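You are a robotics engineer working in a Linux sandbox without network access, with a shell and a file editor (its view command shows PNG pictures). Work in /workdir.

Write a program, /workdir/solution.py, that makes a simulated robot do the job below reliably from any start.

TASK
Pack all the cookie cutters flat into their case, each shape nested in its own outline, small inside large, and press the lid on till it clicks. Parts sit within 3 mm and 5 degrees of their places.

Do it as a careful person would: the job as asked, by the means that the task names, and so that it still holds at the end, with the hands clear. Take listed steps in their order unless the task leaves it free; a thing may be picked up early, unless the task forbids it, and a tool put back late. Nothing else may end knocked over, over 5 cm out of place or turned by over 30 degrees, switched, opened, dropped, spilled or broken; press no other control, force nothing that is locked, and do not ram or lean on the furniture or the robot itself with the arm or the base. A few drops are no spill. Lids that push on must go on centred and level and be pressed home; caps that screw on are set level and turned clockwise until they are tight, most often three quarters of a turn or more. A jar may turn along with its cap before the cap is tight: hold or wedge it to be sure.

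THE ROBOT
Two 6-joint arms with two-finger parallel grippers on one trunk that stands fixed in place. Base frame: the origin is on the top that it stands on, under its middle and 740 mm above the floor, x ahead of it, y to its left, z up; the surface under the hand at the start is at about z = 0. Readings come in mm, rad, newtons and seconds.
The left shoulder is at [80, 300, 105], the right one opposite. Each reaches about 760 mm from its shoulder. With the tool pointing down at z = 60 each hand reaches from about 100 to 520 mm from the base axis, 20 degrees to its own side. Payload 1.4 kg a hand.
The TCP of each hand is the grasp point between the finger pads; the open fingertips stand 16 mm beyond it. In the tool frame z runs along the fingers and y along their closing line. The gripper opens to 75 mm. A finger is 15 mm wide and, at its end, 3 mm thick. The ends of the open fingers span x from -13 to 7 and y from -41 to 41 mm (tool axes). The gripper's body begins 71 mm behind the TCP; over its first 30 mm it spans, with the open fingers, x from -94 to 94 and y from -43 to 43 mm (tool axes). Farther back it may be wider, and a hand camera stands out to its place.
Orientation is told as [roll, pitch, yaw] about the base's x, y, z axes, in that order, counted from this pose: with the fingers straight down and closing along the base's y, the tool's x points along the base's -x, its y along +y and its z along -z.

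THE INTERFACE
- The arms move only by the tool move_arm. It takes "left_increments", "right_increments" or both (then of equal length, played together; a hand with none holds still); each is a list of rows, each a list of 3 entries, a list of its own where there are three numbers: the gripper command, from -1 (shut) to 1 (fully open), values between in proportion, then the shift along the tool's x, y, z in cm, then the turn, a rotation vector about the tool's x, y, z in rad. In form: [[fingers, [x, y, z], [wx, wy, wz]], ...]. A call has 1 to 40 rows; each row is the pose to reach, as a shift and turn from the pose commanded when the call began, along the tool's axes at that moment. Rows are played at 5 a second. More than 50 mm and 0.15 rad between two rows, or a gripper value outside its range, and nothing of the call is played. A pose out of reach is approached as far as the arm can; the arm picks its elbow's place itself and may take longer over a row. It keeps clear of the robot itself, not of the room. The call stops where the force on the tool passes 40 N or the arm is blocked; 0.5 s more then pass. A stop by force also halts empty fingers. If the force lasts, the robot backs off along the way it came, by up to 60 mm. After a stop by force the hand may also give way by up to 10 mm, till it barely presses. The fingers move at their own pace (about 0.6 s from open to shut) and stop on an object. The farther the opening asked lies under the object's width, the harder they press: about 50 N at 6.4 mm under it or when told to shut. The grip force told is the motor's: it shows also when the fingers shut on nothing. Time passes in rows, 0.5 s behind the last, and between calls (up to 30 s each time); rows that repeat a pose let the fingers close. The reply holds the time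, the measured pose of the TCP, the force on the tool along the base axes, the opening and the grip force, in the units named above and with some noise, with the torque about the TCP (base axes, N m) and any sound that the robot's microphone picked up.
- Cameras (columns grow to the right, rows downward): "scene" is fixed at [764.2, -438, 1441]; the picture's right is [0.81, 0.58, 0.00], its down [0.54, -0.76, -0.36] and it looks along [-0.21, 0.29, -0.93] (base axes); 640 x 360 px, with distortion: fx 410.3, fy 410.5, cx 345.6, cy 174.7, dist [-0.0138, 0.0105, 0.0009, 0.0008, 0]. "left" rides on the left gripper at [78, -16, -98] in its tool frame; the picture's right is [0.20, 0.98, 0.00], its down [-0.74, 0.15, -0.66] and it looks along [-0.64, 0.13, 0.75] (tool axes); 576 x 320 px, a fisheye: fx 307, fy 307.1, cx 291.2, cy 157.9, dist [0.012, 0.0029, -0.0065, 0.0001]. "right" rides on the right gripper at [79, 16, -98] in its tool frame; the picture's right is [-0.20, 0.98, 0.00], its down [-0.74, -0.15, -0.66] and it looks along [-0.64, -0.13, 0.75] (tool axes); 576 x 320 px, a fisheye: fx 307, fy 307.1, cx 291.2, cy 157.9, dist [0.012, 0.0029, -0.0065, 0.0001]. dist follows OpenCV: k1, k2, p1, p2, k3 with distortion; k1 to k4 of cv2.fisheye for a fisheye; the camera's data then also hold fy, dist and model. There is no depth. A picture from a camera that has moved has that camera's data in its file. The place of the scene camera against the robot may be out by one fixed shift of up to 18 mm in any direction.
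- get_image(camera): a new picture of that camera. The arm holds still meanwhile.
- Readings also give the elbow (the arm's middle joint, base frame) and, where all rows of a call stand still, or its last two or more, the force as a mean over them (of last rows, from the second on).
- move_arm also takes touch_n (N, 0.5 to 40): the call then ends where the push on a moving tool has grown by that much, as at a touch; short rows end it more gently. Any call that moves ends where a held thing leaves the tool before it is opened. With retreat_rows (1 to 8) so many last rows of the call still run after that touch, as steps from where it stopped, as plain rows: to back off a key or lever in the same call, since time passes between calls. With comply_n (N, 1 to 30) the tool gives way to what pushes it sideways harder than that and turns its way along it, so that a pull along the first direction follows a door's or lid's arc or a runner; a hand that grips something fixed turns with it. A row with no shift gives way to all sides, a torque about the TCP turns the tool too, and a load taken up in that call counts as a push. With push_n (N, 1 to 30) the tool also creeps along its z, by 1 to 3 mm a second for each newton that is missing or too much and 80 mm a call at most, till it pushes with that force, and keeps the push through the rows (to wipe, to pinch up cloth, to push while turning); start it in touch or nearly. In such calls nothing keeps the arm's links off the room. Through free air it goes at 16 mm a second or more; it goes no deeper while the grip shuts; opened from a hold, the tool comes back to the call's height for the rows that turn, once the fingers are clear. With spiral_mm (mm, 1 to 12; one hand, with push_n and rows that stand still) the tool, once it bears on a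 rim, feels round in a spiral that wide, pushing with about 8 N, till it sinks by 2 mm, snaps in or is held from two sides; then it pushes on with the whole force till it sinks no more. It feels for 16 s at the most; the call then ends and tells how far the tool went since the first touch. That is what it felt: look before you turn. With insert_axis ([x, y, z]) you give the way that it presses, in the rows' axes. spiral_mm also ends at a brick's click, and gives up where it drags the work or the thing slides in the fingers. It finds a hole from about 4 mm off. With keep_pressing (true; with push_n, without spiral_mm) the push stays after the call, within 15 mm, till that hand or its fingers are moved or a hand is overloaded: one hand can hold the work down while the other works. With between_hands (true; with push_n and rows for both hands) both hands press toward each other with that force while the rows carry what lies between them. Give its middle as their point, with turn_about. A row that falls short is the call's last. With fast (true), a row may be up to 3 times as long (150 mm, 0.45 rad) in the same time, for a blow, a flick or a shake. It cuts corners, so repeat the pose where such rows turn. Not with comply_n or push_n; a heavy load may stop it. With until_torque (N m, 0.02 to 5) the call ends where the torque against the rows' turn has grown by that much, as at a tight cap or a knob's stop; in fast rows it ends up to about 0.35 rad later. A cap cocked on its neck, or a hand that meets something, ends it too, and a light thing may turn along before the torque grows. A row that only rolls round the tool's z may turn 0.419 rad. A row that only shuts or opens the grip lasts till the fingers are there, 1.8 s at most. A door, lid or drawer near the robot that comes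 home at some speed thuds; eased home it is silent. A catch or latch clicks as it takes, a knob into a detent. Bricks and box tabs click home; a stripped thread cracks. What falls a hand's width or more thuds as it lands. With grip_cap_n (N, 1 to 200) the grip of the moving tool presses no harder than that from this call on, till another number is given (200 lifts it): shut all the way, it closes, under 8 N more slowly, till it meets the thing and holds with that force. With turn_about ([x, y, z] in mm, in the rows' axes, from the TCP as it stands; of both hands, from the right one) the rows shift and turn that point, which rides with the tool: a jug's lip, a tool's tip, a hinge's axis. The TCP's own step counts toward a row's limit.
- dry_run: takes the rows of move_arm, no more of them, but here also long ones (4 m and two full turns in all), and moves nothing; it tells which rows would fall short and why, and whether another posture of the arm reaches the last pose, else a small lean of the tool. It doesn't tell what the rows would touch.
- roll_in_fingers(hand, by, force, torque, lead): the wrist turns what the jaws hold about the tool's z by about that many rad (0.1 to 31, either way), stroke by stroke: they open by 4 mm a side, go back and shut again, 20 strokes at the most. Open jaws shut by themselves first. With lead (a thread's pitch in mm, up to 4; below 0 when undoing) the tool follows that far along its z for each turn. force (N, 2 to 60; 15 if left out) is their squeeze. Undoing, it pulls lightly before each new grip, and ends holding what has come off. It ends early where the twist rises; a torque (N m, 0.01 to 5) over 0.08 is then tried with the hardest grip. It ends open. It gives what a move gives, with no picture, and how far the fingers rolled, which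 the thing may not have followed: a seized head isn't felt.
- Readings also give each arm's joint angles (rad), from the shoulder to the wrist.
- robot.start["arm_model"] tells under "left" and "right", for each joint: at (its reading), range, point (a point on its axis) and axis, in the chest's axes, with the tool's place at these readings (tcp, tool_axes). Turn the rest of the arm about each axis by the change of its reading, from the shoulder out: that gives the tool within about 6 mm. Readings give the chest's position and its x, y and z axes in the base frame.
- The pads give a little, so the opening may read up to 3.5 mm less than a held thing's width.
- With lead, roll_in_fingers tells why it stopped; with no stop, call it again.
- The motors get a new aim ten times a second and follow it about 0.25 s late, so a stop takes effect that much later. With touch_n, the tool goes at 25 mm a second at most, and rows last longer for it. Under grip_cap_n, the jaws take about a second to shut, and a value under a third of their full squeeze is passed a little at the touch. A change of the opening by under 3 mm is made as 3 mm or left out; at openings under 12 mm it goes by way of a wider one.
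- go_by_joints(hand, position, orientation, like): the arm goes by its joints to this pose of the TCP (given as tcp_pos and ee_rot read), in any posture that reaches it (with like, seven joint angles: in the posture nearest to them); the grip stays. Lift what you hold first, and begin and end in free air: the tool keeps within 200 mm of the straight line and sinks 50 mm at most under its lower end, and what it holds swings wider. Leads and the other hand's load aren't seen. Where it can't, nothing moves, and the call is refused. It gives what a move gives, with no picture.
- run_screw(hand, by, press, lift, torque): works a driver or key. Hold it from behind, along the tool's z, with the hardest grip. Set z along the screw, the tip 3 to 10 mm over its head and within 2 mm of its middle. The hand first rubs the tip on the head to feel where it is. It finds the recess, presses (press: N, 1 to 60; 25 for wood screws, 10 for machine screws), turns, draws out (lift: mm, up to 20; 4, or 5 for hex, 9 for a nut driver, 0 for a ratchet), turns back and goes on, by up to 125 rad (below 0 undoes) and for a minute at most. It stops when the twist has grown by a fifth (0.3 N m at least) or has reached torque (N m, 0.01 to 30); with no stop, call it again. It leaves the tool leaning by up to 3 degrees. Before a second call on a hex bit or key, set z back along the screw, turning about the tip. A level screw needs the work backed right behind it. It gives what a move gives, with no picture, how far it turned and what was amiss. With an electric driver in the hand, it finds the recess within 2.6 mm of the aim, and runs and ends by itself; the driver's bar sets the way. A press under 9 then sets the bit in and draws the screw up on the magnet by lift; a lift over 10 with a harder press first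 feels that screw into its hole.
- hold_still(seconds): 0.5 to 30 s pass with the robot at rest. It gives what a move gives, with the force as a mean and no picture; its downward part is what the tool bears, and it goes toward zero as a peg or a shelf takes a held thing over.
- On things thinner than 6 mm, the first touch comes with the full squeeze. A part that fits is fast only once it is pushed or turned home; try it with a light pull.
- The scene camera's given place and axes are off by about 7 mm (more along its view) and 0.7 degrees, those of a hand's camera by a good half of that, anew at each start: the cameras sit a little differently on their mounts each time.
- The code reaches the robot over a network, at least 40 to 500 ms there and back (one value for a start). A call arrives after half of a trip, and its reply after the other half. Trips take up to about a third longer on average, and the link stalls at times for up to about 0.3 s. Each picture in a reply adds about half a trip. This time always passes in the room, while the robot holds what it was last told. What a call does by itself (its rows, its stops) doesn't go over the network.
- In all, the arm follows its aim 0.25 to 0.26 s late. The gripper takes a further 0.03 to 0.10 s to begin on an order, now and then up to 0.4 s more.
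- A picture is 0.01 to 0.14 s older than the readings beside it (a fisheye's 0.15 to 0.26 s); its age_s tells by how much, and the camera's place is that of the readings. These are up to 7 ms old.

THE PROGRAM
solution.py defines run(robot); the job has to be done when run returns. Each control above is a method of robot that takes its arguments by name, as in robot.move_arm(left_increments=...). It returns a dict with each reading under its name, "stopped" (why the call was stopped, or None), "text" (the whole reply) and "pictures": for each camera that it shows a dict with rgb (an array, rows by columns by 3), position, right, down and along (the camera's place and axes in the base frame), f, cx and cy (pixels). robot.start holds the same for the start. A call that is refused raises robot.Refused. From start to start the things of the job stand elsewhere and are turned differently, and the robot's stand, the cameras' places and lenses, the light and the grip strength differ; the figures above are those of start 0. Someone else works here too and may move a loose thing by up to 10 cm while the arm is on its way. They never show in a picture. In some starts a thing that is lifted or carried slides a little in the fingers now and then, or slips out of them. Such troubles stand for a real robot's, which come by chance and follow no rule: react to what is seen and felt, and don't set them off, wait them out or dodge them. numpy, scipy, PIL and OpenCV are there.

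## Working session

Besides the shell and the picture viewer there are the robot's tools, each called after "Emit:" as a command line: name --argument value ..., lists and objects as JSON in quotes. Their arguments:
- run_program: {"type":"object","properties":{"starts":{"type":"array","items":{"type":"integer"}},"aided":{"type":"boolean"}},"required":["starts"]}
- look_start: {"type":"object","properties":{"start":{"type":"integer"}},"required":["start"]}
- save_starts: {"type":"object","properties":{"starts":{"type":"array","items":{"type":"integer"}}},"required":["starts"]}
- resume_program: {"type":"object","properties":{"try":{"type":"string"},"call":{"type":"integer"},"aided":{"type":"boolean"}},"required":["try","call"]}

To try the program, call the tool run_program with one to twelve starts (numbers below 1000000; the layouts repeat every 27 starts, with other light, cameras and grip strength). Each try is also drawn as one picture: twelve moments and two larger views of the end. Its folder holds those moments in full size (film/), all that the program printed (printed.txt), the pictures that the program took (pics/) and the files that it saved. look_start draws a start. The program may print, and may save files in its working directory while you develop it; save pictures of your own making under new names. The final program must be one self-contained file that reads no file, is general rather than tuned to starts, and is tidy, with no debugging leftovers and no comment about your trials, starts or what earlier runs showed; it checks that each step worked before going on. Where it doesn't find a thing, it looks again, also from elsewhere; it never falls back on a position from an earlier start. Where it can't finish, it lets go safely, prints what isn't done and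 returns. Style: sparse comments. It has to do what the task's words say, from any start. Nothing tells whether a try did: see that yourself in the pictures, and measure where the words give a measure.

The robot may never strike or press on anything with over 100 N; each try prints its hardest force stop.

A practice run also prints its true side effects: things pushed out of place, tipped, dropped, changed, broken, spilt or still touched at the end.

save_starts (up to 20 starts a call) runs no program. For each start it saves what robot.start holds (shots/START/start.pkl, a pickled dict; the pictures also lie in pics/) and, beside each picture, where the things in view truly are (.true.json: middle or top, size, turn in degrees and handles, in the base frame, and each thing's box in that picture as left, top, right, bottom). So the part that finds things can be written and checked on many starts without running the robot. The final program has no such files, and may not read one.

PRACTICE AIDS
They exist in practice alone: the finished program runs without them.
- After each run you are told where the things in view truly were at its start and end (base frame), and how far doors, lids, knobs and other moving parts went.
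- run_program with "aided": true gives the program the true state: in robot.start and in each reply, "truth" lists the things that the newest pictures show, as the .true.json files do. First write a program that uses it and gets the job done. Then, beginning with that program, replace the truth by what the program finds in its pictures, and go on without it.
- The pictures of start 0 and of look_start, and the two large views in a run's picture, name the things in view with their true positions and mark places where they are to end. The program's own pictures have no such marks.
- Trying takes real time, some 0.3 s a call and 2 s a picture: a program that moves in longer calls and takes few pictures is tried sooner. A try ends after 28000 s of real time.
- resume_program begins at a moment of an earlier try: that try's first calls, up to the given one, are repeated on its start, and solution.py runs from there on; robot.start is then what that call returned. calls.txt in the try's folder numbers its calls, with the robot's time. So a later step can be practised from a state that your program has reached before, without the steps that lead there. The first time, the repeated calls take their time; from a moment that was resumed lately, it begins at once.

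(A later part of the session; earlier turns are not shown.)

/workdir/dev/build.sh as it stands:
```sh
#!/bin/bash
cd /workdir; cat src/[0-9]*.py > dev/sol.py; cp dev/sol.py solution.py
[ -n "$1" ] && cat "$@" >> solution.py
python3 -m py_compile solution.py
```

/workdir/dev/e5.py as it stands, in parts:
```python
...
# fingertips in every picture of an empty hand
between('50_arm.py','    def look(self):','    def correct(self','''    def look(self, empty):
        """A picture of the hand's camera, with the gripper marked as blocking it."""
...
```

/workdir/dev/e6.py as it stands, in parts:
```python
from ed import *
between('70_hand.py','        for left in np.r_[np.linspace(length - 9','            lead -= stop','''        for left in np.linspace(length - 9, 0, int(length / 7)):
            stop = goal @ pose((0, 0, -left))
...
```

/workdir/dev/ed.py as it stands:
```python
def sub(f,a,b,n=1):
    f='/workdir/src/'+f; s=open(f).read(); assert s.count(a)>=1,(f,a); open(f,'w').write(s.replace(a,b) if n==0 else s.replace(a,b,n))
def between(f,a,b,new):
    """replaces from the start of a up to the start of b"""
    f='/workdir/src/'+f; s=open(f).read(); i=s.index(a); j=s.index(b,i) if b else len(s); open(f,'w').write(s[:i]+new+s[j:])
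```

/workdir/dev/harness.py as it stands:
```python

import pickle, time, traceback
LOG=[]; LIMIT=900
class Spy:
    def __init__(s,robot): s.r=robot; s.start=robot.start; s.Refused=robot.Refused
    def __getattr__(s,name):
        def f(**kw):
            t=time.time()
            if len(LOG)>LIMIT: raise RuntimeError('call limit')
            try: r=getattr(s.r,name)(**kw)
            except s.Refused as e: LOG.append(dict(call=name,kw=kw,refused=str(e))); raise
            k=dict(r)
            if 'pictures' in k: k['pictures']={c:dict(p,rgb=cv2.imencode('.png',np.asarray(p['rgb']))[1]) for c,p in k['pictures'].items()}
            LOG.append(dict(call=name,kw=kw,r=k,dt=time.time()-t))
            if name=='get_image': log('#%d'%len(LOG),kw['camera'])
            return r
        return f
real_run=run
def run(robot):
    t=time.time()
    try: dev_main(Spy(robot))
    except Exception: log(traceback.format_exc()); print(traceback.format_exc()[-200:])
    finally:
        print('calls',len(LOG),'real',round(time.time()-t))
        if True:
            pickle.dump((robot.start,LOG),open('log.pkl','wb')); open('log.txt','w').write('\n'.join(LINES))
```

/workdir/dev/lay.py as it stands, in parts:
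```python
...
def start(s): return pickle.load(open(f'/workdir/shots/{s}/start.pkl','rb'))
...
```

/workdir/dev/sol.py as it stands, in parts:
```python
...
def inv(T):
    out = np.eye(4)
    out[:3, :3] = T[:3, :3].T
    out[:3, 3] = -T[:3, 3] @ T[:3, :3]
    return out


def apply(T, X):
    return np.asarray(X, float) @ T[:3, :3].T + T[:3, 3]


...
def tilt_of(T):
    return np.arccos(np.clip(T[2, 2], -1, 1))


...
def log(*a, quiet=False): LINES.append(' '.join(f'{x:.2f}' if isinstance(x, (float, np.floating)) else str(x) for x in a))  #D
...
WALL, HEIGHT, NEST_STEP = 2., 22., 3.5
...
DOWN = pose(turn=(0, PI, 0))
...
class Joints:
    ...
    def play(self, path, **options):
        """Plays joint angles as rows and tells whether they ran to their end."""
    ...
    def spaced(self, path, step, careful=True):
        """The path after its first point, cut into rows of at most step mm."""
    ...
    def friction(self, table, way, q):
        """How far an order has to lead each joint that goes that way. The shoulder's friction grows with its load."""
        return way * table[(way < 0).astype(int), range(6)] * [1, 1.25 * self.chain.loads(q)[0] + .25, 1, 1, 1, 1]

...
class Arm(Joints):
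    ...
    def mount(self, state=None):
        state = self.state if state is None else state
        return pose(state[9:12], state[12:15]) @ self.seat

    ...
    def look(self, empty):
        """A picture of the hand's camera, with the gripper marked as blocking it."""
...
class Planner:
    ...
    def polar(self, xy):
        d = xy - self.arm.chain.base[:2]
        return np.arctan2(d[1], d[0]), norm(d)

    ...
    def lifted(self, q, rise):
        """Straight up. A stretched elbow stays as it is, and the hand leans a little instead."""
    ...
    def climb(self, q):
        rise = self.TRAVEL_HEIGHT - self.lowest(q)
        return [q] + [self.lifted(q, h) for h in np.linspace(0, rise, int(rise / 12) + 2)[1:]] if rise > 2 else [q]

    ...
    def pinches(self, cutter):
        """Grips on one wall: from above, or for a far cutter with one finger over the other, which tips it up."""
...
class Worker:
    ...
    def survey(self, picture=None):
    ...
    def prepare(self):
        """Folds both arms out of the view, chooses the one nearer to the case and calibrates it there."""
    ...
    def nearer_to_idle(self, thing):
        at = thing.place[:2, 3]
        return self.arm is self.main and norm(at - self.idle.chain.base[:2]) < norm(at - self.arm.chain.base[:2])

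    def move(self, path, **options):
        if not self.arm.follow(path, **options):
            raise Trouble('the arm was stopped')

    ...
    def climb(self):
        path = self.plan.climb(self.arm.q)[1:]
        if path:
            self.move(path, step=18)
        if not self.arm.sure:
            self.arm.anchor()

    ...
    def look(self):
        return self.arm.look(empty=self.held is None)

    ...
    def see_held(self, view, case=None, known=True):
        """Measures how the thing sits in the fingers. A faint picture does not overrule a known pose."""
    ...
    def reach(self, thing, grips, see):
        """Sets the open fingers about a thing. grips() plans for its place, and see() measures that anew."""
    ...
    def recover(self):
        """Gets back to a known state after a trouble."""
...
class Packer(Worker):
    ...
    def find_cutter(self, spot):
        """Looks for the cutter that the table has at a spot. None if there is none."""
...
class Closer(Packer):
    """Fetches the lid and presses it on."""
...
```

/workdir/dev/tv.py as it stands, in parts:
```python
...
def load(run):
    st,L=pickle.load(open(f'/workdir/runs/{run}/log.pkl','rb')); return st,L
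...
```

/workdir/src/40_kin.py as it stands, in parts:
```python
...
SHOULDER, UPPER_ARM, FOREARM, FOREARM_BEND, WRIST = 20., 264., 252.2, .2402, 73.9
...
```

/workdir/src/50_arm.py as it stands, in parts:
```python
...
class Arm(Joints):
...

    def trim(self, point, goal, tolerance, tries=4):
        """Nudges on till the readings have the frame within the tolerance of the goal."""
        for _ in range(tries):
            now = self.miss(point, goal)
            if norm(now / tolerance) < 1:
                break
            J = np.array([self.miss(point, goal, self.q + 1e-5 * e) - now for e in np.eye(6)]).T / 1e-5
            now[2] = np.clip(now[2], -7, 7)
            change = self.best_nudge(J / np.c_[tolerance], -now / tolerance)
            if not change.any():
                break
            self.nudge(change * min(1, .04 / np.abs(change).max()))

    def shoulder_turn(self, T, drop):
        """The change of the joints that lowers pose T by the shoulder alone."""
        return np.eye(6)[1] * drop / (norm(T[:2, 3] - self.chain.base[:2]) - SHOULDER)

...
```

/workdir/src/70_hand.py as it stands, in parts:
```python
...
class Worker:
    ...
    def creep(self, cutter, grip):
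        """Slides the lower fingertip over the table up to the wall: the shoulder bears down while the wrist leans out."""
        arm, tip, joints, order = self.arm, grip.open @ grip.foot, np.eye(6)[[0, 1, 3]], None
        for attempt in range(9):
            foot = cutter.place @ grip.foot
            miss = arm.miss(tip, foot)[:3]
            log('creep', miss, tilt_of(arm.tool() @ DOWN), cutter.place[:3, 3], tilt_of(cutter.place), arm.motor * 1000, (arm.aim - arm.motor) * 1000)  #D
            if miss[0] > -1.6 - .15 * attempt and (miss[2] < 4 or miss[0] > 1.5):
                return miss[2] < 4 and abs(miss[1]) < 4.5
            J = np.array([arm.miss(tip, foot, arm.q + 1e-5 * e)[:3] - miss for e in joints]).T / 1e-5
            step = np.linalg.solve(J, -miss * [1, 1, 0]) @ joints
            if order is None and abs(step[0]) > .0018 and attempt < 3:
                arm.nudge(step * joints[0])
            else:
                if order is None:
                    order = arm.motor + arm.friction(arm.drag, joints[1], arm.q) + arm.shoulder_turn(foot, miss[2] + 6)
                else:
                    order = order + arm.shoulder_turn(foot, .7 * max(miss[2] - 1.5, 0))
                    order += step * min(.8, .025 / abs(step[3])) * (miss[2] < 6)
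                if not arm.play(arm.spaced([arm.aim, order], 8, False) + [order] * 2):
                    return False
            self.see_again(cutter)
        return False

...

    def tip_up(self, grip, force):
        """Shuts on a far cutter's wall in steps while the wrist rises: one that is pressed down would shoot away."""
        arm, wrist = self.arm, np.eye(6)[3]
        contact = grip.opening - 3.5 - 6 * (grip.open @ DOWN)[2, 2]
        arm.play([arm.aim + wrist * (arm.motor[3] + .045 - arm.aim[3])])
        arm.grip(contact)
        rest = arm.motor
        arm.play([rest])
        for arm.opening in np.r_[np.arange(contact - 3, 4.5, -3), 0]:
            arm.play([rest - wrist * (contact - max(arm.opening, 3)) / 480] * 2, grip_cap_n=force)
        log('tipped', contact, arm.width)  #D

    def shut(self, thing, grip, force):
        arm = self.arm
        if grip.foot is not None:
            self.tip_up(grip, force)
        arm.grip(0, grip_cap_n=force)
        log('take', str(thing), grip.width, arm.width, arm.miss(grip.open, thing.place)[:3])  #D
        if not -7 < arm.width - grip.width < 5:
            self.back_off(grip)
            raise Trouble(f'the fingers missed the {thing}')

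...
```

```bash
cd /workdir && cat > dev/tip.py <<'EOF'
"""tip.py RUN name: the calls around each far closing"""
import pickle,sys,numpy as np
name=sys.argv[1]
for run in sys.argv[2:]:
    st,L=pickle.load(open(f'/workdir/runs/{run}/log.pkl','rb'))
    idx=[n for n,e in enumerate(L) if 'grip_cap_n' in e['kw']]
    first=[n for n in idx if n-1 not in idx][:1]
    for f in first:
        print('==',run,f+1)
        for n in range(f-5,f+9):
            e=L[n]; r=e.get('r',{}); h='left' if any('left' in k or v=='left' for k,v in e['kw'].items() if isinstance(v,(str,list))) else 'right'
            T=[(*t['centre'],round(t['tilt'])) for t in r.get('truth',[]) if name in t['name']]
            if h+'_tcp_pos' in r: print(n+1,e['call'][:4],r[h+'_tcp_pos'],[int(1000*x) for x in np.array(r[h+'_joint angles'])[[1,3,4]]],r[h+'_finger_gap'],r[h+'_force'],r[h+'_grasp_force'],r['stopped'] or '',*T)
EOF
python3 dev/tip.py "small round" 035_start71 035_start75 035_start48 035_start44; python3 dev/tip.py "large round" 035_start57 035_start33; python3 dev/tip.py "medium star" 035_start103
```

```text
== 035_start71 61
56 move [775.3, -351.2, 12.5] [1237, 716, 246] 24.8 [-5.0, 0.8, 3.0] 0.1  (801.0, -358.0, 11.0, 0)
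58 move [775.2, -351.1, 12.1] [1236, 721, 243] 24.8 [1.0, 0.6, 2.4] 0.1  (801.0, -358.0, 11.0, 0)
59 move [774.4, -351.2, 10.8] [1236, 721, 248] 18.0 [0.2, -0.2, 1.9] 0.8  (803.0, -358.0, 11.0, 0)
60 move [774.7, -350.1, 11.9] [1234, 721, 244] 18.0 [4.4, 0.2, 0.5] 0.2  (803.0, -358.0, 11.0, 0)
61 move [776.1, -350.9, 13.4] [1237, 717, 239] 14.8 [-2.1, 0.2, -0.5] 0.1  (804.0, -361.0, 11.0, 0)
62 move [776.9, -350.9, 15.0] [1236, 721, 230] 12.0 [2.8, -0.2, -0.2] 0.0  (806.0, -361.0, 12.0, 2)
63 move [777.9, -351.4, 16.4] [1234, 723, 220] 10.0 [4.5, 0.1, -0.5] 0.2  (808.0, -360.0, 12.0, 3)
64 move [778.3, -351.3, 16.9] [1234, 723, 218] 6.4 [4.1, 0.7, 0.3] 0.1  (804.0, -364.0, 24.0, 137)
65 move [778.8, -351.3, 16.7] [1237, 717, 220] 0.0 [-2.6, 0.7, -0.3] 3.8  (802.0, -364.0, 23.0, 142)
66 move [778.8, -351.3, 16.7] [1237, 717, 220] 0.0 [-2.7, -0.1, -0.4] 3.6  (802.0, -364.0, 23.0, 142)
67 move [779.1, -350.4, 64.0] [1155, 730, 243] 0.0 [6.1, 0.2, -0.8] 3.6  (818.0, -374.0, 23.0, 90)
69 move [779.1, -350.4, 64.1] [1155, 730, 243] 0.0 [5.8, -1.2, -2.1] 4.2  (818.0, -374.0, 23.0, 90)
== 035_start75 43
38 move [762.0, -258.0, 30.7] [1131, 845, 248] 24.9 [-8.5, -1.0, 3.1] 0.1  (792.0, -263.0, 11.0, 0)
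40 move [762.2, -257.8, 30.5] [1133, 841, 248] 24.9 [-1.8, -0.1, 3.2] 0.0  (792.0, -263.0, 11.0, 0)
41 move [761.2, -258.4, 28.3] [1133, 843, 253] 18.0 [-4.7, 0.0, 2.3] 0.5  (792.0, -263.0, 11.0, 0)
42 move [761.8, -258.6, 30.3] [1133, 841, 251] 17.8 [3.3, 0.3, 0.7] 0.5  (792.0, -263.0, 11.0, 0)
43 move [762.4, -258.3, 31.6] [1131, 843, 246] 15.0 [-0.9, 0.7, -0.1] 0.4  (793.0, -264.0, 12.0, 3)
44 move [764.3, -258.3, 34.2] [1131, 843, 234] 9.0 [0.2, -0.3, 0.5] 0.6  (796.0, -264.0, 19.0, 23)
45 move [765.8, -258.1, 37.0] [1131, 841, 223] 8.1 [-1.6, 0.0, 0.4] 0.4  (800.0, -262.0, 13.0, 5)
46 move [766.9, -257.4, 39.1] [1131, 838, 222] 6.2 [5.1, 0.1, 0.7] 0.0 
47 move [766.8, -257.4, 38.8] [1131, 838, 222] 0.0 [5.6, -1.0, 0.6] 7.6 
48 move [766.7, -257.4, 38.6] [1131, 838, 222] 0.0 [5.2, 0.3, 1.0] 8.2 
49 move [767.2, -257.0, 83.6] [1058, 845, 234] 0.0 [10.7, -0.1, -0.4] 7.9 
51 move [767.1, -257.0, 83.7] [1058, 845, 234] 0.0 [9.5, -0.4, -0.9] 7.5 
== 035_start48 49
44 move [762.8, -259.1, 31.3] [1121, 859, 253] 25.1 [-4.1, -0.1, 2.7] 0.1  (792.0, -263.0, 11.0, 0)
46 move [762.9, -259.3, 31.0] [1122, 857, 253] 25.1 [0.3, 0.6, 3.5] 0.0  (792.0, -263.0, 11.0, 0)
47 move [762.3, -259.4, 29.9] [1122, 859, 257] 17.9 [-3.9, 0.4, 2.1] 0.5  (793.0, -264.0, 11.0, 0)
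48 move [762.4, -259.2, 31.7] [1121, 859, 255] 17.9 [-0.7, 0.3, 0.7] 0.0  (793.0, -264.0, 11.0, 0)
49 move [763.3, -258.6, 32.8] [1121, 860, 250] 14.1 [-6.1, -0.4, -0.2] 0.6  (793.0, -269.0, 13.0, 5)
50 move [764.0, -259.1, 33.8] [1121, 859, 246] 11.0 [-3.1, -0.8, 0.3] 0.2  (795.0, -267.0, 16.0, 13)
51 move [764.3, -259.2, 34.1] [1121, 857, 246] 8.0 [0.4, -0.6, 0.7] 0.1  (798.0, -266.0, 23.0, 39)
52 move [764.3, -258.4, 34.6] [1121, 857, 244] 6.5 [1.6, -0.4, 0.4] 0.0  (798.0, -265.0, 24.0, 43)
53 move [765.4, -258.7, 35.8] [1121, 857, 237] 2.3 [2.9, 0.3, 0.3] 20.8  (797.0, -265.0, 27.0, 51)
54 move [765.4, -259.0, 35.7] [1121, 857, 237] 2.3 [1.3, 0.6, 0.6] 19.8  (797.0, -265.0, 27.0, 51)
55 move [765.8, -257.4, 83.8] [1045, 853, 264] 2.3 [8.5, 1.0, -0.9] 20.3  (797.0, -265.0, 75.0, 54)
== 035_start44 46
41 move [782.2, -361.7, 18.1] [1253, 693, 243] 24.8 [-6.1, 0.2, 2.3] 0.0  (803.0, -358.0, 11.0, 0)
43 move [781.7, -361.6, 17.8] [1251, 698, 241] 24.7 [-1.4, 1.1, 2.3] 0.1  (803.0, -358.0, 11.0, 0)
44 move [780.7, -361.5, 16.2] [1250, 698, 248] 17.8 [-0.1, 0.0, 3.7] 0.6  (805.0, -358.0, 11.0, 0)
45 move [781.3, -361.7, 17.8] [1246, 709, 232] 17.7 [8.3, 0.1, 0.4] 0.2  (805.0, -358.0, 11.0, 0)
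46 move [782.4, -361.4, 19.1] [1248, 705, 227] 14.8 [1.7, -0.2, 0.3] 0.3  (806.0, -357.0, 12.0, 2)
47 move [783.7, -361.8, 20.8] [1250, 703, 220] 11.9 [-0.2, -0.2, -0.1] 0.6  (808.0, -357.0, 13.0, 6)
48 move [784.6, -361.9, 23.0] [1246, 709, 211] 7.8 [5.9, -0.4, 1.4] 0.1  (811.0, -357.0, 17.0, 18)
49 move [784.9, -361.6, 23.1] [1248, 703, 213] 7.7 [-0.3, 0.0, 0.2] 0.1  (811.0, -357.0, 18.0, 18)
50 move [784.1, -361.3, 21.9] [1246, 712, 208] 2.3 [4.8, -1.0, -1.0] 15.9  (808.0, -359.0, 30.0, 61)
51 move [784.1, -361.3, 21.8] [1246, 712, 208] 2.3 [4.2, 0.0, 1.1] 16.4  (808.0, -359.0, 30.0, 61)
52 move [783.4, -360.8, 60.9] [1180, 710, 251] 2.3 [-0.6, 0.0, -2.6] 15.6  (807.0, -359.0, 68.0, 62)
== 035_start57 48
43 move [751.6, -527.7, 20.7] [1250, 705, 208] 25.0 [-0.9, -0.1, 2.1] 0.1  (788.0, -521.0, 11.0, 0)
45 move [751.4, -527.2, 20.1] [1251, 705, 211] 25.0 [-6.2, 3.0, 1.9] 0.0  (788.0, -521.0, 11.0, 0)
46 move [750.4, -527.4, 18.0] [1251, 705, 218] 17.9 [-6.2, 2.6, 2.6] 0.9  (789.0, -521.0, 11.0, 0)
47 move [750.8, -527.0, 19.7] [1250, 707, 215] 17.9 [5.4, -2.6, 1.0] 0.0  (789.0, -521.0, 11.0, 0)
48 move [752.0, -527.4, 21.4] [1250, 705, 208] 15.0 [0.2, -0.9, 0.5] 0.1  (791.0, -520.0, 11.0, 0)
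49 move [752.4, -528.0, 22.8] [1250, 705, 201] 12.2 [1.9, -0.3, 0.0] 0.2  (792.0, -520.0, 14.0, 6)
50 move [754.0, -528.2, 25.3] [1250, 705, 190] 8.3 [2.5, -0.6, 0.1] 0.3  (795.0, -521.0, 18.0, 13)
51 move [755.1, -528.5, 27.0] [1250, 705, 183] 6.4 [-1.1, -0.1, 0.1] 0.4  (797.0, -521.0, 11.0, 0)
52 move [756.5, -529.4, 30.0] [1250, 703, 171] 0.0 [-2.3, 0.3, 0.8] 4.8  (800.0, -516.0, 11.0, 0)
53 move [756.4, -529.5, 30.1] [1250, 705, 171] 0.0 [-2.4, 1.0, 0.2] 4.8  (800.0, -516.0, 11.0, 0)
54 move [757.8, -529.4, 71.3] [1187, 707, 185] 0.0 [3.1, -1.7, -1.9] 4.8  (800.0, -516.0, 11.0, 0)
56 move [757.7, -529.4, 71.4] [1185, 705, 187] 0.0 [3.2, -1.1, -0.7] 4.7  (800.0, -516.0, 11.0, 0)
== 035_start33 50
45 move [770.1, -174.4, 27.2] [1222, 700, 284] 24.5 [-2.1, -0.7, 2.6] 0.0  (803.0, -160.0, 11.0, 0)
47 move [770.6, -174.2, 27.1] [1225, 700, 278] 24.5 [0.4, -0.7, 2.8] 0.1  (804.0, -159.0, 11.0, 0)
48 move [769.8, -174.5, 25.7] [1223, 702, 283] 17.5 [-6.7, -2.0, 2.9] 0.9  (806.0, -158.0, 11.0, 0)
49 move [770.7, -175.8, 27.4] [1222, 700, 281] 17.5 [-0.5, 0.3, 0.3] 0.1  (806.0, -158.0, 11.0, 0)
50 move [771.7, -175.2, 29.1] [1222, 700, 274] 14.3 [0.1, 0.1, 1.8] 0.2  (805.0, -154.0, 11.0, 0)
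51 move [772.5, -175.0, 30.5] [1223, 700, 269] 11.5 [0.9, 0.4, 0.5] 0.2  (807.0, -155.0, 14.0, 6)
52 move [773.6, -174.9, 32.2] [1222, 700, 260] 8.0 [5.9, 0.0, 0.8] 0.0  (818.0, -153.0, 11.0, 0)
53 move [772.5, -175.4, 28.5] [1223, 707, 260] 6.3 [7.1, 0.9, 0.2] 0.1  (818.0, -153.0, 11.0, 0)
54 move [772.3, -175.1, 28.4] [1222, 709, 258] 0.0 [1.3, 0.3, 0.5] 7.8  (818.0, -153.0, 11.0, 0)
55 move [772.3, -175.1, 28.4] [1222, 709, 258] 0.0 [1.3, -0.7, 0.1] 7.5  (818.0, -153.0, 11.0, 0)
56 move [773.0, -175.6, 75.9] [1145, 716, 278] 0.0 [5.0, 2.1, -2.2] 8.1  (818.0, -153.0, 11.0, 0)
58 move [773.0, -175.6, 75.9] [1145, 716, 278] 0.0 [5.9, 1.1, -1.7] 7.5  (818.0, -153.0, 11.0, 0)
== 035_start103 54
49 move [795.4, 384.9, 55.1] [1278, 593, 239] 25.2 [-13.1, -1.2, 2.5] 0.1  (810.0, 399.0, 11.0, 0)
51 move [796.2, 385.4, 52.5] [1290, 578, 244] 25.2 [5.4, -0.7, 5.1] 0.0  (810.0, 399.0, 11.0, 0)
52 move [794.5, 385.4, 52.7] [1276, 600, 241] 19.2 [-11.1, -0.3, 1.1] 0.1  (809.0, 400.0, 11.0, 0)
53 move [795.8, 385.1, 55.3] [1283, 583, 243] 18.9 [10.6, 1.3, 0.7] 0.0  (809.0, 400.0, 11.0, 0)
54 move [797.5, 385.4, 56.8] [1285, 588, 222] 16.3 [9.4, 1.3, -0.1] 1.0  (812.0, 400.0, 12.0, 2)
55 move [796.4, 385.3, 57.9] [1274, 602, 222] 12.9 [-3.5, -0.5, 0.0] 0.2  (815.0, 401.0, 13.0, 7)
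56 move [797.6, 385.3, 61.7] [1272, 602, 211] 9.6 [-2.8, -0.2, 0.5] 0.0  (816.0, 400.0, 12.0, 2)
57 move [798.6, 386.1, 62.3] [1274, 604, 199] 8.5 [0.1, 0.6, -0.2] 1.5  (819.0, 398.0, 11.0, 0)
58 move [797.1, 386.0, 55.5] [1276, 618, 195] 0.0 [-3.5, 0.0, 0.2] 42.4  (824.0, 397.0, 11.0, 0)
59 move [797.1, 386.0, 55.6] [1276, 618, 195] 0.0 [-3.9, -0.9, -0.8] 43.5  (824.0, 397.0, 11.0, 0)
60 move [796.4, 385.1, 110.8] [1194, 609, 230] 0.0 [4.6, 0.9, 0.2] 43.0  (824.0, 397.0, 11.0, 0)
62 move [796.4, 385.1, 111.1] [1194, 609, 230] 0.0 [5.4, -0.2, -1.3] 43.1  (824.0, 397.0, 11.0, 0)
```

```bash
cd /workdir && cat > dev/m5.py <<'EOF'
LIMIT=520
def truth_of(P,c):
    T=[t for t in P.arm.reply.get('truth',[]) if t['name']==str(c)]
    return (*T[0]['centre'],round(T[0]['tilt'])) if T else None
def rake(arm,tip,foot,length,show):
    joints=np.eye(6)[[1,3]]
    for k in range(3):
        miss=arm.miss(tip,foot)[:3]
        if miss[0]<-length+1.5: break
        J=np.array([arm.miss(tip,foot,arm.q+1e-5*e)[:3]-miss for e in joints]).T/1e-5
        step=np.linalg.solve(J[[0,2]],[max(-length-miss[0],-7),0])@joints
        if k==0:
            order=arm.motor+joints[1]*.045+arm.friction(arm.drag,-joints[0],arm.q)*.5
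            arm.play([order])
        order=order+step
        arm.play(arm.spaced([arm.aim,order],5,False)+[order])
        show('rake')
def variant(P,c,grip,v,show):
    arm,wrist=P.arm,np.eye(6)[3]
    tip,foot=grip.open@grip.foot,c.place@grip.foot
    contact=grip.opening-3.5-6*(grip.open@DOWN)[2,2]
    arm.play([arm.aim+wrist*(arm.motor[3]+.045-arm.aim[3])])
    if v!='A':
        arm.grip(contact-(v=='D')); show('contact')
        rake(arm,tip,foot,14 if v=='D' else 10,show)
    if v=='C': arm.play([arm.motor]); show('relaxed')
    arm.grip(0,grip_cap_n=18.); show('shut')
VARIANTS='ABCD'
def dev_main(robot):
    P=Closer(robot); P.prepare(); seed=int(abs(robot.start['right_tcp_pos'][2])*10); out=[]; used={}
    for k in range(12):
        if len(LOG)>LIMIT-70: break
        v=VARIANTS[(seed+k)%len(VARIANTS)]
        try:
            cs=[c for c in P.table.loose if 560<P.plan.polar(c.place[:2,3])[1]<770 and used.get(c.level,0)<5 and not getattr(c,'bad',0) and not P.nearer_to_idle(c)]
            if not cs: break
            spot=max(cs,key=lambda c:P.plan.polar(c.place[:2,3])[1]); used[spot.level]=used.get(spot.level,0)+1
            c=P.find_cutter(spot)
            if c is None: continue
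            def grips():
                P.plan.shunned=[]
                return [g for g in far_pinches(P.plan,c) if g.foot is not None]
            grip=P.reach(c,grips,P.see_again)
            if grip is None: c.bad=1; continue
            arm=P.arm
            def show(s): log(' ',v,s,arm.miss(grip.open@grip.foot,c.place@grip.foot)[:3],arm.width,truth_of(P,c),arm.reply[arm.side+'_force'])
            show('start'); t0=truth_of(P,c)
            variant(P,c,grip,v,show)
            bite=None; t1=truth_of(P,c)
            if arm.width>.6:
                P.held,P.sight=c,inv(arm.mount())@grip.shut
                try:
                    P.see_held(P.look(),known=False); bite=round(16-apply(P.grasp,apply(grip.foot,(1,0,HEIGHT-grip.foot[2,3])))[2],1)
                except Trouble: bite='?'
                P.held=None
            log('RESULT',v,str(c),round(tilt_of(grip.open@DOWN),2),arm.width,bite,t0,t1); out.append(f'{v}{bite}')
            arm.grip(10); arm.grip(25); P.move([P.plan.lifted(arm.q,r) for r in (10,25)],step=8); P.climb(); show('end')
            c.shape=None; P.survey()
        except Trouble as e:
            log('TROUBLE',e); P.held=None; P.recover()
    print(*out)
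def far_pinches(plan,c):
    rate=plan.rate
    plan.rate=lambda T,*a,**k: rate(T,*a,**k) if tilt_of(T@DOWN)>.93 else np.inf
    try: return plan.pinches(c)
    finally: del plan.rate
EOF
dev/build.sh dev/harness.py dev/m5.py; python3 - <<'EOF'
import pickle
st,L=pickle.load(open('/workdir/runs/035_start44/log.pkl','rb'))
print(L[44]['r']['truth'][0])
EOF
```

```text
{'name': 'large star cutter', 'centre': [414.0, 100.0, 11.0], 'size': [61.0, 58.0, 22.0], 'yaw': 69.0, 'tilt': 0, 'foot_top_z': [0.0, 22.0]}
```

Emit:
run_program --starts '[57,33,44,48,38,103]' --aided true

```text
start 57: the program ran to its end; ended at 146 s after 111 calls; force stops 0; side effects: none; picture: runs/036_start57/film.png
truly, at the start (base frame, mm): large star cutter middle [362.0, 130.0, 11.0], turned 155.0 degrees; medium star cutter middle [127.0, -39.0, 11.0], turned -95.0 degrees; small star cutter middle [327.0, -364.0, 11.0], turned 94.0 degrees; large heart cutter middle [425.0, -616.0, 11.0], turned -151.0 degrees; medium heart cutter middle [245.0, -151.0, 11.0], turned -132.0 degrees; small heart cutter middle [498.0, -462.0, 11.0], turned -113.0 degrees; large round cutter middle [788.0, -521.0, 11.0], turned 0.0 degrees; medium round cutter middle [206.0, -248.0, 11.0], turned -38.0 degrees; small round cutter middle [753.0, -373.0, 11.0], turned -32.0 degrees; tiny round cutter middle [228.0, -63.0, 11.0], turned -61.0 degrees; large square cutter middle [278.0, -294.0, 11.0], turned 119.0 degrees; medium square cutter middle [425.0, 10.0, 11.0], turned -146.0 degrees; small square cutter middle [485.0, -52.0, 11.0], turned -9.0 degrees; cutter case lid middle [807.0, -121.0, 21.0], turned 89.0 degrees; cookie cutter case middle [438.0, -198.0, 18.0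], turned -45.0 degrees
truly, at the end (base frame, mm): large star cutter middle [362.0, 130.0, 11.0], turned 155.0 degrees; medium star cutter middle [127.0, -39.0, 11.0], turned -95.0 degrees; small star cutter middle [327.0, -364.0, 11.0], turned 94.0 degrees; large heart cutter middle [425.0, -616.0, 11.0], turned -151.0 degrees; medium heart cutter middle [245.0, -151.0, 11.0], turned -132.0 degrees; small heart cutter middle [498.0, -462.0, 11.0], turned -113.0 degrees; large round cutter middle [789.0, -523.0, 30.0], turned -98.0 degrees; medium round cutter middle [206.0, -248.0, 11.0], turned -38.0 degrees; small round cutter middle [745.0, -381.0, 23.0], turned -108.0 degrees; tiny round cutter middle [228.0, -63.0, 11.0], turned -61.0 degrees; large square cutter middle [278.0, -294.0, 11.0], turned 119.0 degrees; medium square cutter middle [425.0, 10.0, 11.0], turned -146.0 degrees; small square cutter middle [485.0, -52.0, 11.0], turned -9.0 degrees; cutter case lid middle [807.0, -121.0, 21.0], turned 89.0 degrees; cookie cutter case middle [438.0, -198.0, 18.0], turned -45.0 degrees
ANone CNone
calls 111 real 200

start 33: the program ran to its end; ended at 362 s after 354 calls; force stops 0; side effects: none; picture: runs/036_start33/film.png
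truly, at the start (base frame, mm): large star cutter middle [73.0, -132.0, 11.0], turned 39.0 degrees; medium star cutter middle [333.0, -105.0, 11.0], turned -92.0 degrees; small star cutter middle [485.0, 115.0, 11.0], turned -56.0 degrees; large heart cutter middle [614.0, -233.0, 11.0], turned -57.0 degrees; medium heart cutter middle [257.0, 14.0, 11.0], turned 72.0 degrees; small heart cutter middle [517.0, -244.0, 11.0], turned 140.0 degrees; large round cutter middle [803.0, -160.0, 11.0], turned 114.0 degrees; medium round cutter middle [422.0, -275.0, 11.0], turned 130.0 degrees; small round cutter middle [741.0, -325.0, 11.0], turned 137.0 degrees; tiny round cutter middle [257.0, -59.0, 11.0], turned -163.0 degrees; large square cutter middle [489.0, 215.0, 11.0], turned 108.0 degrees; medium square cutter middle [334.0, -383.0, 11.0], turned -94.0 degrees; small square cutter middle [255.0, 188.0, 11.0], turned 112.0 degrees; cutter case lid middle [793.0, 60.0, 21.0], turned 30.0 degrees; cookie cutter case middle [500.0, -80.0, 18.0], turned 0.0 degrees
truly, at the end (base frame, mm): large star cutter middle [73.0, -132.0, 11.0], turned 39.0 degrees; medium star cutter middle [333.0, -105.0, 11.0], turned -92.0 degrees; small star cutter middle [485.0, 115.0, 11.0], turned -56.0 degrees; large heart cutter middle [614.0, -233.0, 11.0], turned -57.0 degrees; medium heart cutter middle [257.0, 14.0, 11.0], turned 72.0 degrees; small heart cutter middle [517.0, -244.0, 11.0], turned 140.0 degrees; large round cutter middle [801.0, -151.0, 11.0], turned 101.0 degrees; medium round cutter middle [422.0, -275.0, 11.0], turned 130.0 degrees; small round cutter middle [749.0, -327.0, 11.0], turned 159.0 degrees; tiny round cutter middle [257.0, -59.0, 11.0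], turned -163.0 degrees; large square cutter middle [489.0, 215.0, 11.0], turned 108.0 degrees; medium square cutter middle [334.0, -383.0, 11.0], turned -94.0 degrees; small square cutter middle [255.0, 188.0, 11.0], turned 112.0 degrees; cutter case lid middle [793.0, 60.0, 21.0], turned 30.0 degrees; cookie cutter case middle [500.0, -80.0, 18.0], turned 0.0 degrees
A7.9 B14.5 C7.7 D14.8 A13.7 B10.2 C10.1 D5.3 A8.9 B15.2
calls 354 real 498

start 44: the program ran to its end; ended at 206 s after 164 calls; force stops 0; side effects: none; picture: runs/036_start44/film.png
truly, at the start (base frame, mm): large star cutter middle [414.0, 100.0, 11.0], turned 69.0 degrees; medium star cutter middle [283.0, -34.0, 11.0], turned -116.0 degrees; small star cutter middle [462.0, 26.0, 11.0], turned 117.0 degrees; large heart cutter middle [331.0, -354.0, 11.0], turned -33.0 degrees; medium heart cutter middle [363.0, 4.0, 11.0], turned -97.0 degrees; small heart cutter middle [642.0, -58.0, 11.0], turned -97.0 degrees; large round cutter middle [536.0, -340.0, 11.0], turned -67.0 degrees; medium round cutter middle [267.0, 84.0, 11.0], turned -62.0 degrees; small round cutter middle [801.0, -358.0, 11.0], turned 130.0 degrees; tiny round cutter middle [138.0, -160.0, 11.0], turned -28.0 degrees; large square cutter middle [388.0, -461.0, 11.0], turned -158.0 degrees; medium square cutter middle [95.0, -34.0, 11.0], turned -3.0 degrees; small square cutter middle [270.0, -171.0, 11.0], turned 171.0 degrees; cutter case lid middle [702.0, -578.0, 21.0], turned 35.0 degrees; cookie cutter case middle [438.0, -198.0, 18.0], turned -45.0 degrees
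truly, at the end (base frame, mm): large star cutter middle [414.0, 100.0, 11.0], turned 69.0 degrees; medium star cutter middle [283.0, -34.0, 11.0], turned -116.0 degrees; small star cutter middle [462.0, 26.0, 11.0], turned 117.0 degrees; large heart cutter middle [331.0, -354.0, 11.0], turned -33.0 degrees; medium heart cutter middle [363.0, 4.0, 11.0], turned -97.0 degrees; small heart cutter middle [653.0, -41.0, 11.0], turned -100.0 degrees; large round cutter middle [536.0, -340.0, 11.0], turned -67.0 degrees; medium round cutter middle [267.0, 84.0, 11.0], turned -62.0 degrees; small round cutter middle [809.0, -359.0, 23.0], turned 99.0 degrees; large square cutter middle [388.0, -461.0, 11.0], turned -158.0 degrees; medium square cutter middle [95.0, -34.0, 11.0], turned -3.0 degrees; cutter case lid middle [702.0, -578.0, 21.0], turned 35.0 degrees; cookie cutter case middle [438.0, -198.0, 18.0], turned -45.0 degrees
ANone C10.3 D14.0 A7.4
calls 164 real 266

start 48: the program ran to its end; ended at 457 s after 370 calls; force stops 0; side effects: none; picture: runs/036_start48/film.png
truly, at the start (base frame, mm): large star cutter middle [298.0, 212.0, 11.0], turned -75.0 degrees; medium star cutter middle [420.0, 6.0, 11.0], turned -90.0 degrees; small star cutter middle [473.0, -436.0, 11.0], turned 91.0 degrees; large heart cutter middle [423.0, -524.0, 11.0], turned -107.0 degrees; medium heart cutter middle [318.0, 23.0, 11.0], turned -150.0 degrees; small heart cutter middle [778.0, -365.0, 11.0], turned 75.0 degrees; large round cutter middle [708.0, -479.0, 11.0], turned -151.0 degrees; medium round cutter middle [272.0, -316.0, 11.0], turned 56.0 degrees; small round cutter middle [792.0, -263.0, 11.0], turned -28.0 degrees; tiny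 round cutter middle [60.0, -114.0, 11.0], turned 62.0 degrees; large square cutter middle [625.0, -396.0, 11.0], turned -24.0 degrees; medium square cutter middle [209.0, 106.0, 11.0], turned 25.0 degrees; small square cutter middle [281.0, -89.0, 11.0], turned -92.0 degrees; cutter case lid middle [700.0, -99.0, 21.0], turned -119.0 degrees; cookie cutter case middle [438.0, -198.0, 18.0], turned -45.0 degrees
truly, at the end (base frame, mm): large star cutter middle [298.0, 212.0, 11.0], turned -75.0 degrees; medium star cutter middle [420.0, 6.0, 11.0], turned -90.0 degrees; small star cutter middle [473.0, -436.0, 11.0], turned 91.0 degrees; large heart cutter middle [423.0, -524.0, 11.0], turned -107.0 degrees; medium heart cutter middle [318.0, 23.0, 11.0], turned -150.0 degrees; small heart cutter middle [778.0, -365.0, 11.0], turned 75.0 degrees; large round cutter middle [688.0, -434.0, 30.0], turned -70.0 degrees; medium round cutter middle [272.0, -316.0, 11.0], turned 56.0 degrees; small round cutter middle [791.0, -254.0, 11.0], turned 41.0 degrees; tiny round cutter middle [60.0, -114.0, 11.0], turned 62.0 degrees; large square cutter middle [625.0, -396.0, 11.0], turned -24.0 degrees; medium square cutter middle [209.0, 106.0, 11.0], turned 25.0 degrees; small square cutter middle [281.0, -89.0, 11.0], turned -92.0 degrees; cutter case lid middle [700.0, -99.0, 21.0], turned -119.0 degrees; cookie cutter case middle [438.0, -198.0, 18.0], turned -45.0 degrees
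B16.5 C9.8 D14.9 A4.6 B12.9 C10.3 D14.2 A1.7 B15.3 CNone
calls 370 real 553

start 38: the program ran to its end; ended at 234 s after 122 calls; force stops 0; side effects: none; picture: runs/036_start38/film.png
truly, at the start (base frame, mm): large star cutter middle [286.0, -135.0, 11.0], turned 78.0 degrees; medium star cutter middle [464.0, -5.0, 11.0], turned 52.0 degrees; small star cutter middle [333.0, -317.0, 11.0], turned -15.0 degrees; large heart cutter middle [438.0, -568.0, 11.0], turned 149.0 degrees; medium heart cutter middle [305.0, -10.0, 11.0], turned 41.0 degrees; small heart cutter middle [535.0, -356.0, 11.0], turned -33.0 degrees; large round cutter middle [375.0, -432.0, 11.0], turned -51.0 degrees; medium round cutter middle [183.0, 113.0, 11.0], turned -87.0 degrees; small round cutter middle [602.0, -572.0, 11.0], turned 81.0 degrees; tiny round cutter middle [142.0, -172.0, 11.0], turned 82.0 degrees; large square cutter middle [762.0, -436.0, 11.0], turned 13.0 degrees; medium square cutter middle [171.0, -239.0, 11.0], turned -49.0 degrees; small square cutter middle [198.0, -73.0, 11.0], turned -29.0 degrees; cutter case lid middle [781.0, -172.0, 21.0], turned -168.0 degrees; cookie cutter case middle [438.0, -198.0, 18.0], turned -45.0 degrees
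truly, at the end (base frame, mm): large star cutter middle [286.0, -135.0, 11.0], turned 78.0 degrees; medium star cutter middle [464.0, -5.0, 11.0], turned 52.0 degrees; small star cutter middle [333.0, -317.0, 11.0], turned -15.0 degrees; large heart cutter middle [438.0, -568.0, 11.0], turned 149.0 degrees; medium heart cutter middle [305.0, -10.0, 11.0], turned 41.0 degrees; small heart cutter middle [535.0, -356.0, 11.0], turned -33.0 degrees; large round cutter middle [375.0, -432.0, 11.0], turned -51.0 degrees; medium round cutter middle [183.0, 113.0, 11.0], turned -87.0 degrees; small round cutter middle [521.0, -585.0, 11.0], turned 92.0 degrees; tiny round cutter middle [142.0, -172.0, 11.0], turned 82.0 degrees; large square cutter middle [741.0, -445.0, 25.0], turned 49.0 degrees; medium square cutter middle [171.0, -239.0, 11.0], turned -49.0 degrees; small square cutter middle [198.0, -73.0, 11.0], turned -29.0 degrees; cutter case lid middle [781.0, -172.0, 21.0], turned -168.0 degrees; cookie cutter case middle [438.0, -198.0, 18.0], turned -45.0 degrees
CNone B14.8
calls 122 real 276

start 103: the program ran to its end; ended at 126 s after 75 calls; force stops 0; side effects: none; picture: runs/036_start103/film.png
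truly, at the start (base frame, mm): large star cutter middle [447.0, 402.0, 11.0], turned -68.0 degrees; medium star cutter middle [810.0, 399.0, 11.0], turned -127.0 degrees; small star cutter middle [329.0, 562.0, 11.0], turned 144.0 degrees; large heart cutter middle [259.0, 48.0, 11.0], turned -115.0 degrees; medium heart cutter middle [294.0, 465.0, 11.0], turned -93.0 degrees; small heart cutter middle [140.0, 77.0, 11.0], turned 127.0 degrees; large round cutter middle [113.0, -78.0, 11.0], turned 87.0 degrees; medium round cutter middle [468.0, 70.0, 11.0], turned 104.0 degrees; small round cutter middle [227.0, 273.0, 11.0], turned 154.0 degrees; tiny round cutter middle [626.0, 355.0, 11.0], turned -177.0 degrees; large square cutter middle [188.0, 170.0, 11.0], turned -68.0 degrees; medium square cutter middle [605.0, 223.0, 11.0], turned 62.0 degrees; small square cutter middle [273.0, 367.0, 11.0], turned 180.0 degrees; cutter case lid middle [388.0, -206.0, 21.0], turned 71.0 degrees; cookie cutter case middle [368.0, 198.0, 18.0], turned -135.0 degrees
truly, at the end (base frame, mm): large star cutter middle [447.0, 402.0, 11.0], turned -68.0 degrees; medium star cutter middle [815.0, 402.0, 22.0], turned -54.0 degrees; small star cutter middle [329.0, 562.0, 11.0], turned 144.0 degrees; large heart cutter middle [259.0, 48.0, 11.0], turned -115.0 degrees; medium heart cutter middle [294.0, 465.0, 11.0], turned -93.0 degrees; small heart cutter middle [140.0, 77.0, 11.0], turned 127.0 degrees; large round cutter middle [113.0, -78.0, 11.0], turned 87.0 degrees; medium round cutter middle [468.0, 70.0, 11.0], turned 104.0 degrees; tiny round cutter middle [626.0, 355.0, 11.0], turned -177.0 degrees; large square cutter middle [188.0, 170.0, 11.0], turned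 -68.0 degrees; medium square cutter middle [605.0, 223.0, 11.0], turned 62.0 degrees; small square cutter middle [273.0, 367.0, 11.0], turned 180.0 degrees; cutter case lid middle [388.0, -206.0, 21.0], turned 71.0 degrees; cookie cutter case middle [368.0, 198.0, 18.0], turned -135.0 degrees
ANone
calls 75 real 148
```

```bash
cd /workdir && grep -hE "^(  [BD] |RESULT [BD]|TROUBLE)" runs/036_start33/log.txt runs/036_start38/log.txt runs/036_start44/log.txt | grep -v " end " | cut -c1-130 | head -70; grep -hE "^(  C |RESULT C)" runs/036_start57/log.txt runs/036_start38/log.txt | cut -c1-130
```

```text
  B start [-1.2 -0.6  0.1] 24.10 (810.0, -158.0, 11.0, 0) [-3.4, -0.2, 2.9]
  B contact [-2.4 -0.  -2.6] 17.80 (810.0, -157.0, 11.0, 0) [-7.7, -1.8, 2.3]
  B rake [-6.7  2.  -0.6] 17.80 (806.0, -158.0, 18.0, 13) [8.5, 1.6, -0.6]
  B rake [-10.2   3.6  -0.9] 17.80 (803.0, -159.0, 20.0, 18) [8.2, 0.5, -0.9]
  B shut [-14.7   5.6  -5. ] 3.50 (787.0, -166.0, 31.0, 55) [10.6, 0.8, 0.6]
RESULT B large round cutter 0.98 3.50 14.50 (810.0, -158.0, 11.0, 0) (787.0, -166.0, 31.0, 55)
  D start [-1.6  0.9  0. ] 24.10 (803.0, -159.0, 11.0, 0) [-3.7, -0.1, 1.4]
  D contact [-1.2  0.8 -0.4] 17.10 (804.0, -155.0, 11.0, 0) [5.2, 1.5, 3.1]
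  D rake [-6.6  2.2 -1.2] 16.40 (797.0, -155.0, 21.0, 21) [2.3, 1.2, -0.3]
  D rake [-12.1   3.1  -1.2] 16.40 (792.0, -156.0, 21.0, 22) [4.0, 1.3, -1.2]
  D rake [-14.2   3.3  -1.2] 16.40 (790.0, -156.0, 21.0, 22) [7.0, 2.4, -0.7]
  D shut [-19.3   4.3  -4.9] 3.50 (774.0, -159.0, 30.0, 52) [-2.4, -0.1, 0.1]
RESULT D large round cutter 0.94 3.50 14.80 (803.0, -159.0, 11.0, 0) (774.0, -159.0, 30.0, 52)
  B start [-1.  1.  0.] 23.80 (744.0, -325.0, 11.0, 0) [-3.9, -0.5, 3.4]
  B contact [-2.7  1.2 -2.4] 17.80 (744.0, -325.0, 11.0, 0) [-4.7, 0.2, 1.9]
  B rake [-6.9  1.7 -0.5] 17.80 (742.0, -326.0, 15.0, 11) [4.4, 0.1, -0.4]
  B rake [-9.6  1.9 -1.2] 17.50 (738.0, -325.0, 16.0, 14) [4.1, -0.3, -0.1]
  B shut [-14.7   2.4  -5.1] 4.50 (723.0, -325.0, 25.0, 54) [4.7, 0.0, -0.8]
RESULT B small round cutter 0.94 4.50 10.20 (744.0, -325.0, 11.0, 0) (723.0, -325.0, 25.0, 54)
  D start [-1.7  1.8  0.2] 23.80 (753.0, -324.0, 11.0, 0) [-2.7, 0.2, 2.6]
  D contact [-2.3  1.9 -1.3] 16.80 (755.0, -323.0, 12.0, 3) [-5.0, 1.1, 2.9]
  D rake [-6.6  2.7 -1.3] 16.40 (749.0, -322.0, 18.0, 21) [2.6, 0.9, -0.3]
  D rake [-13.9   3.8  -1.4] 16.40 (745.0, -322.0, 21.0, 32) [4.0, 0.4, -0.4]
  D shut [-16.3   4.9  -2. ] 3.50 (735.0, -322.0, 25.0, 52) [2.3, 0.0, -0.4]
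RESULT D small round cutter 0.94 3.50 5.30 (753.0, -324.0, 11.0, 0) (735.0, -322.0, 25.0, 52)
  B start [-1.   2.7  0.3] 24.50 (752.0, -329.0, 11.0, 0) [-5.2, 0.4, 2.5]
  B contact [-2.1  2.9 -1.5] 17.50 (753.0, -329.0, 11.0, 0) [-2.1, 0.8, 2.6]
  B rake [-6.5  3.8 -1. ] 17.10 (748.0, -327.0, 16.0, 15) [1.7, 0.2, -0.7]
  B rake [-9.3  4.5 -0.8] 17.10 (746.0, -327.0, 18.0, 19) [4.0, 0.7, -1.6]
  B shut [-13.7   5.6  -5.2] 4.50 (732.0, -327.0, 25.0, 56) [3.2, -0.9, 0.9]
RESULT B small round cutter 0.94 4.50 15.20 (752.0, -329.0, 11.0, 0) (732.0, -327.0, 25.0, 56)
  B start [-0.8  1.2 -0.2] 23.80 (522.0, -583.0, 11.0, 0) [-2.8, 2.3, 3.9]
  B contact [-1.3  1.3 -2.3] 18.20 (524.0, -585.0, 11.0, 0) [-2.1, 1.0, 3.0]
  B rake [-6.9 -0.  -2. ] 17.80 (520.0, -582.0, 17.0, 15) [1.2, 0.1, -1.4]
  B rake [-9.4 -0.5 -1.7] 17.80 (518.0, -581.0, 18.0, 20) [1.1, -0.7, -1.3]
  B shut [-14.   -1.6  -4.5] 4.50 (507.0, -574.0, 25.0, 51) [1.2, 0.2, 0.0]
RESULT B small round cutter 0.94 4.50 14.80 (522.0, -583.0, 11.0, 0) (507.0, -574.0, 25.0, 51)
  D start [-0.5  0.2  0.3] 24.00 (645.0, -49.0, 11.0, 0) [-3.7, -0.6, 2.0]
  D contact [-2.9  1.3 -2.4] 17.80 (646.0, -49.0, 11.0, 0) [-4.4, -2.0, 2.9]
  D rake [-6.7  3.6 -1.5] 17.80 (643.0, -50.0, 12.0, 5) [0.9, 0.3, -0.4]
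  D rake [-14.4   7.1  -1.2] 17.80 (639.0, -52.0, 14.0, 14) [3.9, 0.9, -0.7]
  D shut [-19.4  10.3  -4. ] 1.10 (628.0, -58.0, 17.0, 48) [1.0, 0.1, 1.1]
RESULT D small heart cutter 0.94 1.10 14.00 (645.0, -49.0, 11.0, 0) (628.0, -58.0, 17.0, 48)
  C start [-1.5  0.4 -0.5] 24.00 (753.0, -373.0, 11.0, 0) [-3.4, 0.1, 2.7]
  C contact [-2.8  0.4 -2.3] 17.90 (753.0, -373.0, 11.0, 0) [-6.1, 0.5, 1.7]
  C rake [-9.4  0.  -1.4] 17.90 (749.0, -372.0, 17.0, 17) [3.1, 0.2, -1.1]
  C relaxed [-9.7 -0.  -1.9] 17.90 (748.0, -372.0, 18.0, 19) [2.6, -1.2, 0.4]
  C shut [-9.1 -0.2 -1.2] 0.00 (748.0, -379.0, 23.0, 90) [3.3, 0.2, -0.1]
RESULT C small round cutter 0.94 0.00 None (753.0, -373.0, 11.0, 0) (748.0, -379.0, 23.0, 90)
  C end [-5.2  0.1 56.4] 25.00 (745.0, -381.0, 23.0, 90) [6.6, 0.1, -1.0]
  C start [-1.6 -0.5  0. ] 24.10 (762.0, -436.0, 11.0, 0) [-4.2, 0.7, 3.3]
  C contact [-3.2  0.2 -3. ] 17.10 (762.0, -436.0, 11.0, 1) [-2.5, 1.3, 2.2]
  C rake [-7.4  2.4 -1.9] 17.10 (757.0, -435.0, 11.0, 0) [3.3, -0.7, -0.2]
  C rake [-10.3   3.8  -1.8] 17.10 (755.0, -435.0, 11.0, 0) [4.7, -1.1, -0.8]
  C relaxed [-10.3   3.8  -2. ] 17.10 (754.0, -435.0, 11.0, 0) [-0.4, -0.1, 0.3]
  C shut [-8.6  3.1  0.1] 0.00 (749.0, -447.0, 25.0, 90) [0.2, -0.2, -0.4]
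RESULT C large square cutter 0.94 0.00 None (762.0, -436.0, 11.0, 0) (749.0, -447.0, 25.0, 90)
  C end [-6.5  2.3 55.7] 24.80 (741.0, -445.0, 25.0, 90) [4.9, -0.9, -1.3]
```

```bash
cd /workdir/dev && cat > e1.py <<'EOF'
from ed import *
between('70_hand.py','    def tip_up(self, grip, force):','        arm.grip(0, grip_cap_n=force)','''    def tip_up(self, cutter, grip):
        """Hooks the upper finger over a far cutter's rim and draws back, so that the wall leans into the fingers."""
        arm, tip, foot = self.arm, grip.open @ grip.foot, cutter.place @ grip.foot
        arm.play([arm.aim + WRIST * (arm.motor - arm.aim + .045)])
        arm.grip(grip.opening - 4 - 6 * np.cos(tilt_of(grip.open @ DOWN)))
        order = arm.motor + .045 * WRIST + arm.friction(arm.drag, -LIFT, arm.q) / 2
        arm.play([order])
        for _ in range(3):
            left = 11 + arm.miss(tip, foot)[0]
            if left > 1.5:
                order = order + arm.turns_for(tip, foot, (-min(left, 7), 0, 0)) * (LIFT + WRIST)
                arm.play(arm.spaced([arm.aim, order], 5, False) + [order])
        log('tipped', arm.miss(tip, foot)[:3], arm.width)  #D

    def shut(self, thing, grip, force):
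        arm = self.arm
        if grip.foot is not None:
            self.tip_up(thing, grip)
''')
sub('70_hand.py',"arm, tip, joints, order = self.arm, grip.open @ grip.foot, np.eye(6)[[0, 1, 3]], None","arm, tip, order = self.arm, grip.open @ grip.foot, None")
sub('70_hand.py',"""            J = np.array([arm.miss(tip, foot, arm.q + 1e-5 * e)[:3] - miss for e in joints]).T / 1e-5
            step = np.linalg.solve(J, -miss * [1, 1, 0]) @ joints
""","""            step = arm.turns_for(tip, foot, -miss * [1, 1, 0])
""")
sub('70_hand.py',"step * joints[0]","step * SWING")
sub('70_hand.py',"arm.friction(arm.drag, joints[1], arm.q)","arm.friction(arm.drag, LIFT, arm.q)")
sub('50_arm.py',"""    def trim(self, point""","""    def turns_for(self, point, goal, shift):
        \"\"\"The turns of the base, the shoulder and the wrist that shift such a frame along the goal's axes.\"\"\"
        joints = np.array([SWING, LIFT, WRIST])
        J = np.array([self.miss(point, goal, self.q + 1e-5 * e) - self.miss(point, goal) for e in joints]).T / 1e-5
        return np.linalg.solve(J[:3], shift) @ joints

    def trim(self, point""")
sub('50_arm.py',"return np.eye(6)[1] * drop","return LIFT * drop")
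EOF
PYTHONPATH=. python3 e1.py; cd ..; head -20 src/40_kin.py; head -5 src/50_arm.py
```

```text
# ---------------------------------------------------------------- the arms

SHOULDER, UPPER_ARM, FOREARM, FOREARM_BEND, WRIST = 20., 264., 252.2, .2402, 73.9
TCP = np.array([44.1, 0., 166.3])
DOWN = pose(turn=(0, PI, 0))


class Chain:
    """Kinematics of an arm, with the joints of both arms counted like those of the right one."""

    def __init__(self, start, side):
        model = start['arm_model'][side]
        self.base = np.array(start['chest position']) + np.r_[model['point'][0][:2], model['point'][1][2]]
        limits = np.array(model['range'])[[0, 1, 3, 4, 5, 6]] - np.array([0, 0, 0, 0, PI / 2, 0])[:, None]
        if side == 'left':
            limits[0] = -limits[0, ::-1]
        self.low, self.high = limits.T
        self.low[2] = FOREARM_BEND + .1

    def joints(self, q):
class Joints:
    """Drives an arm by its joint angles, allowing for the friction and the play of its gears."""

    PLAY = np.array([2.6, 0, 0, 0, 0, 0]) / 1000
    GAIN = np.array([.6, .8, 1.1, .45, .4, .6])
```

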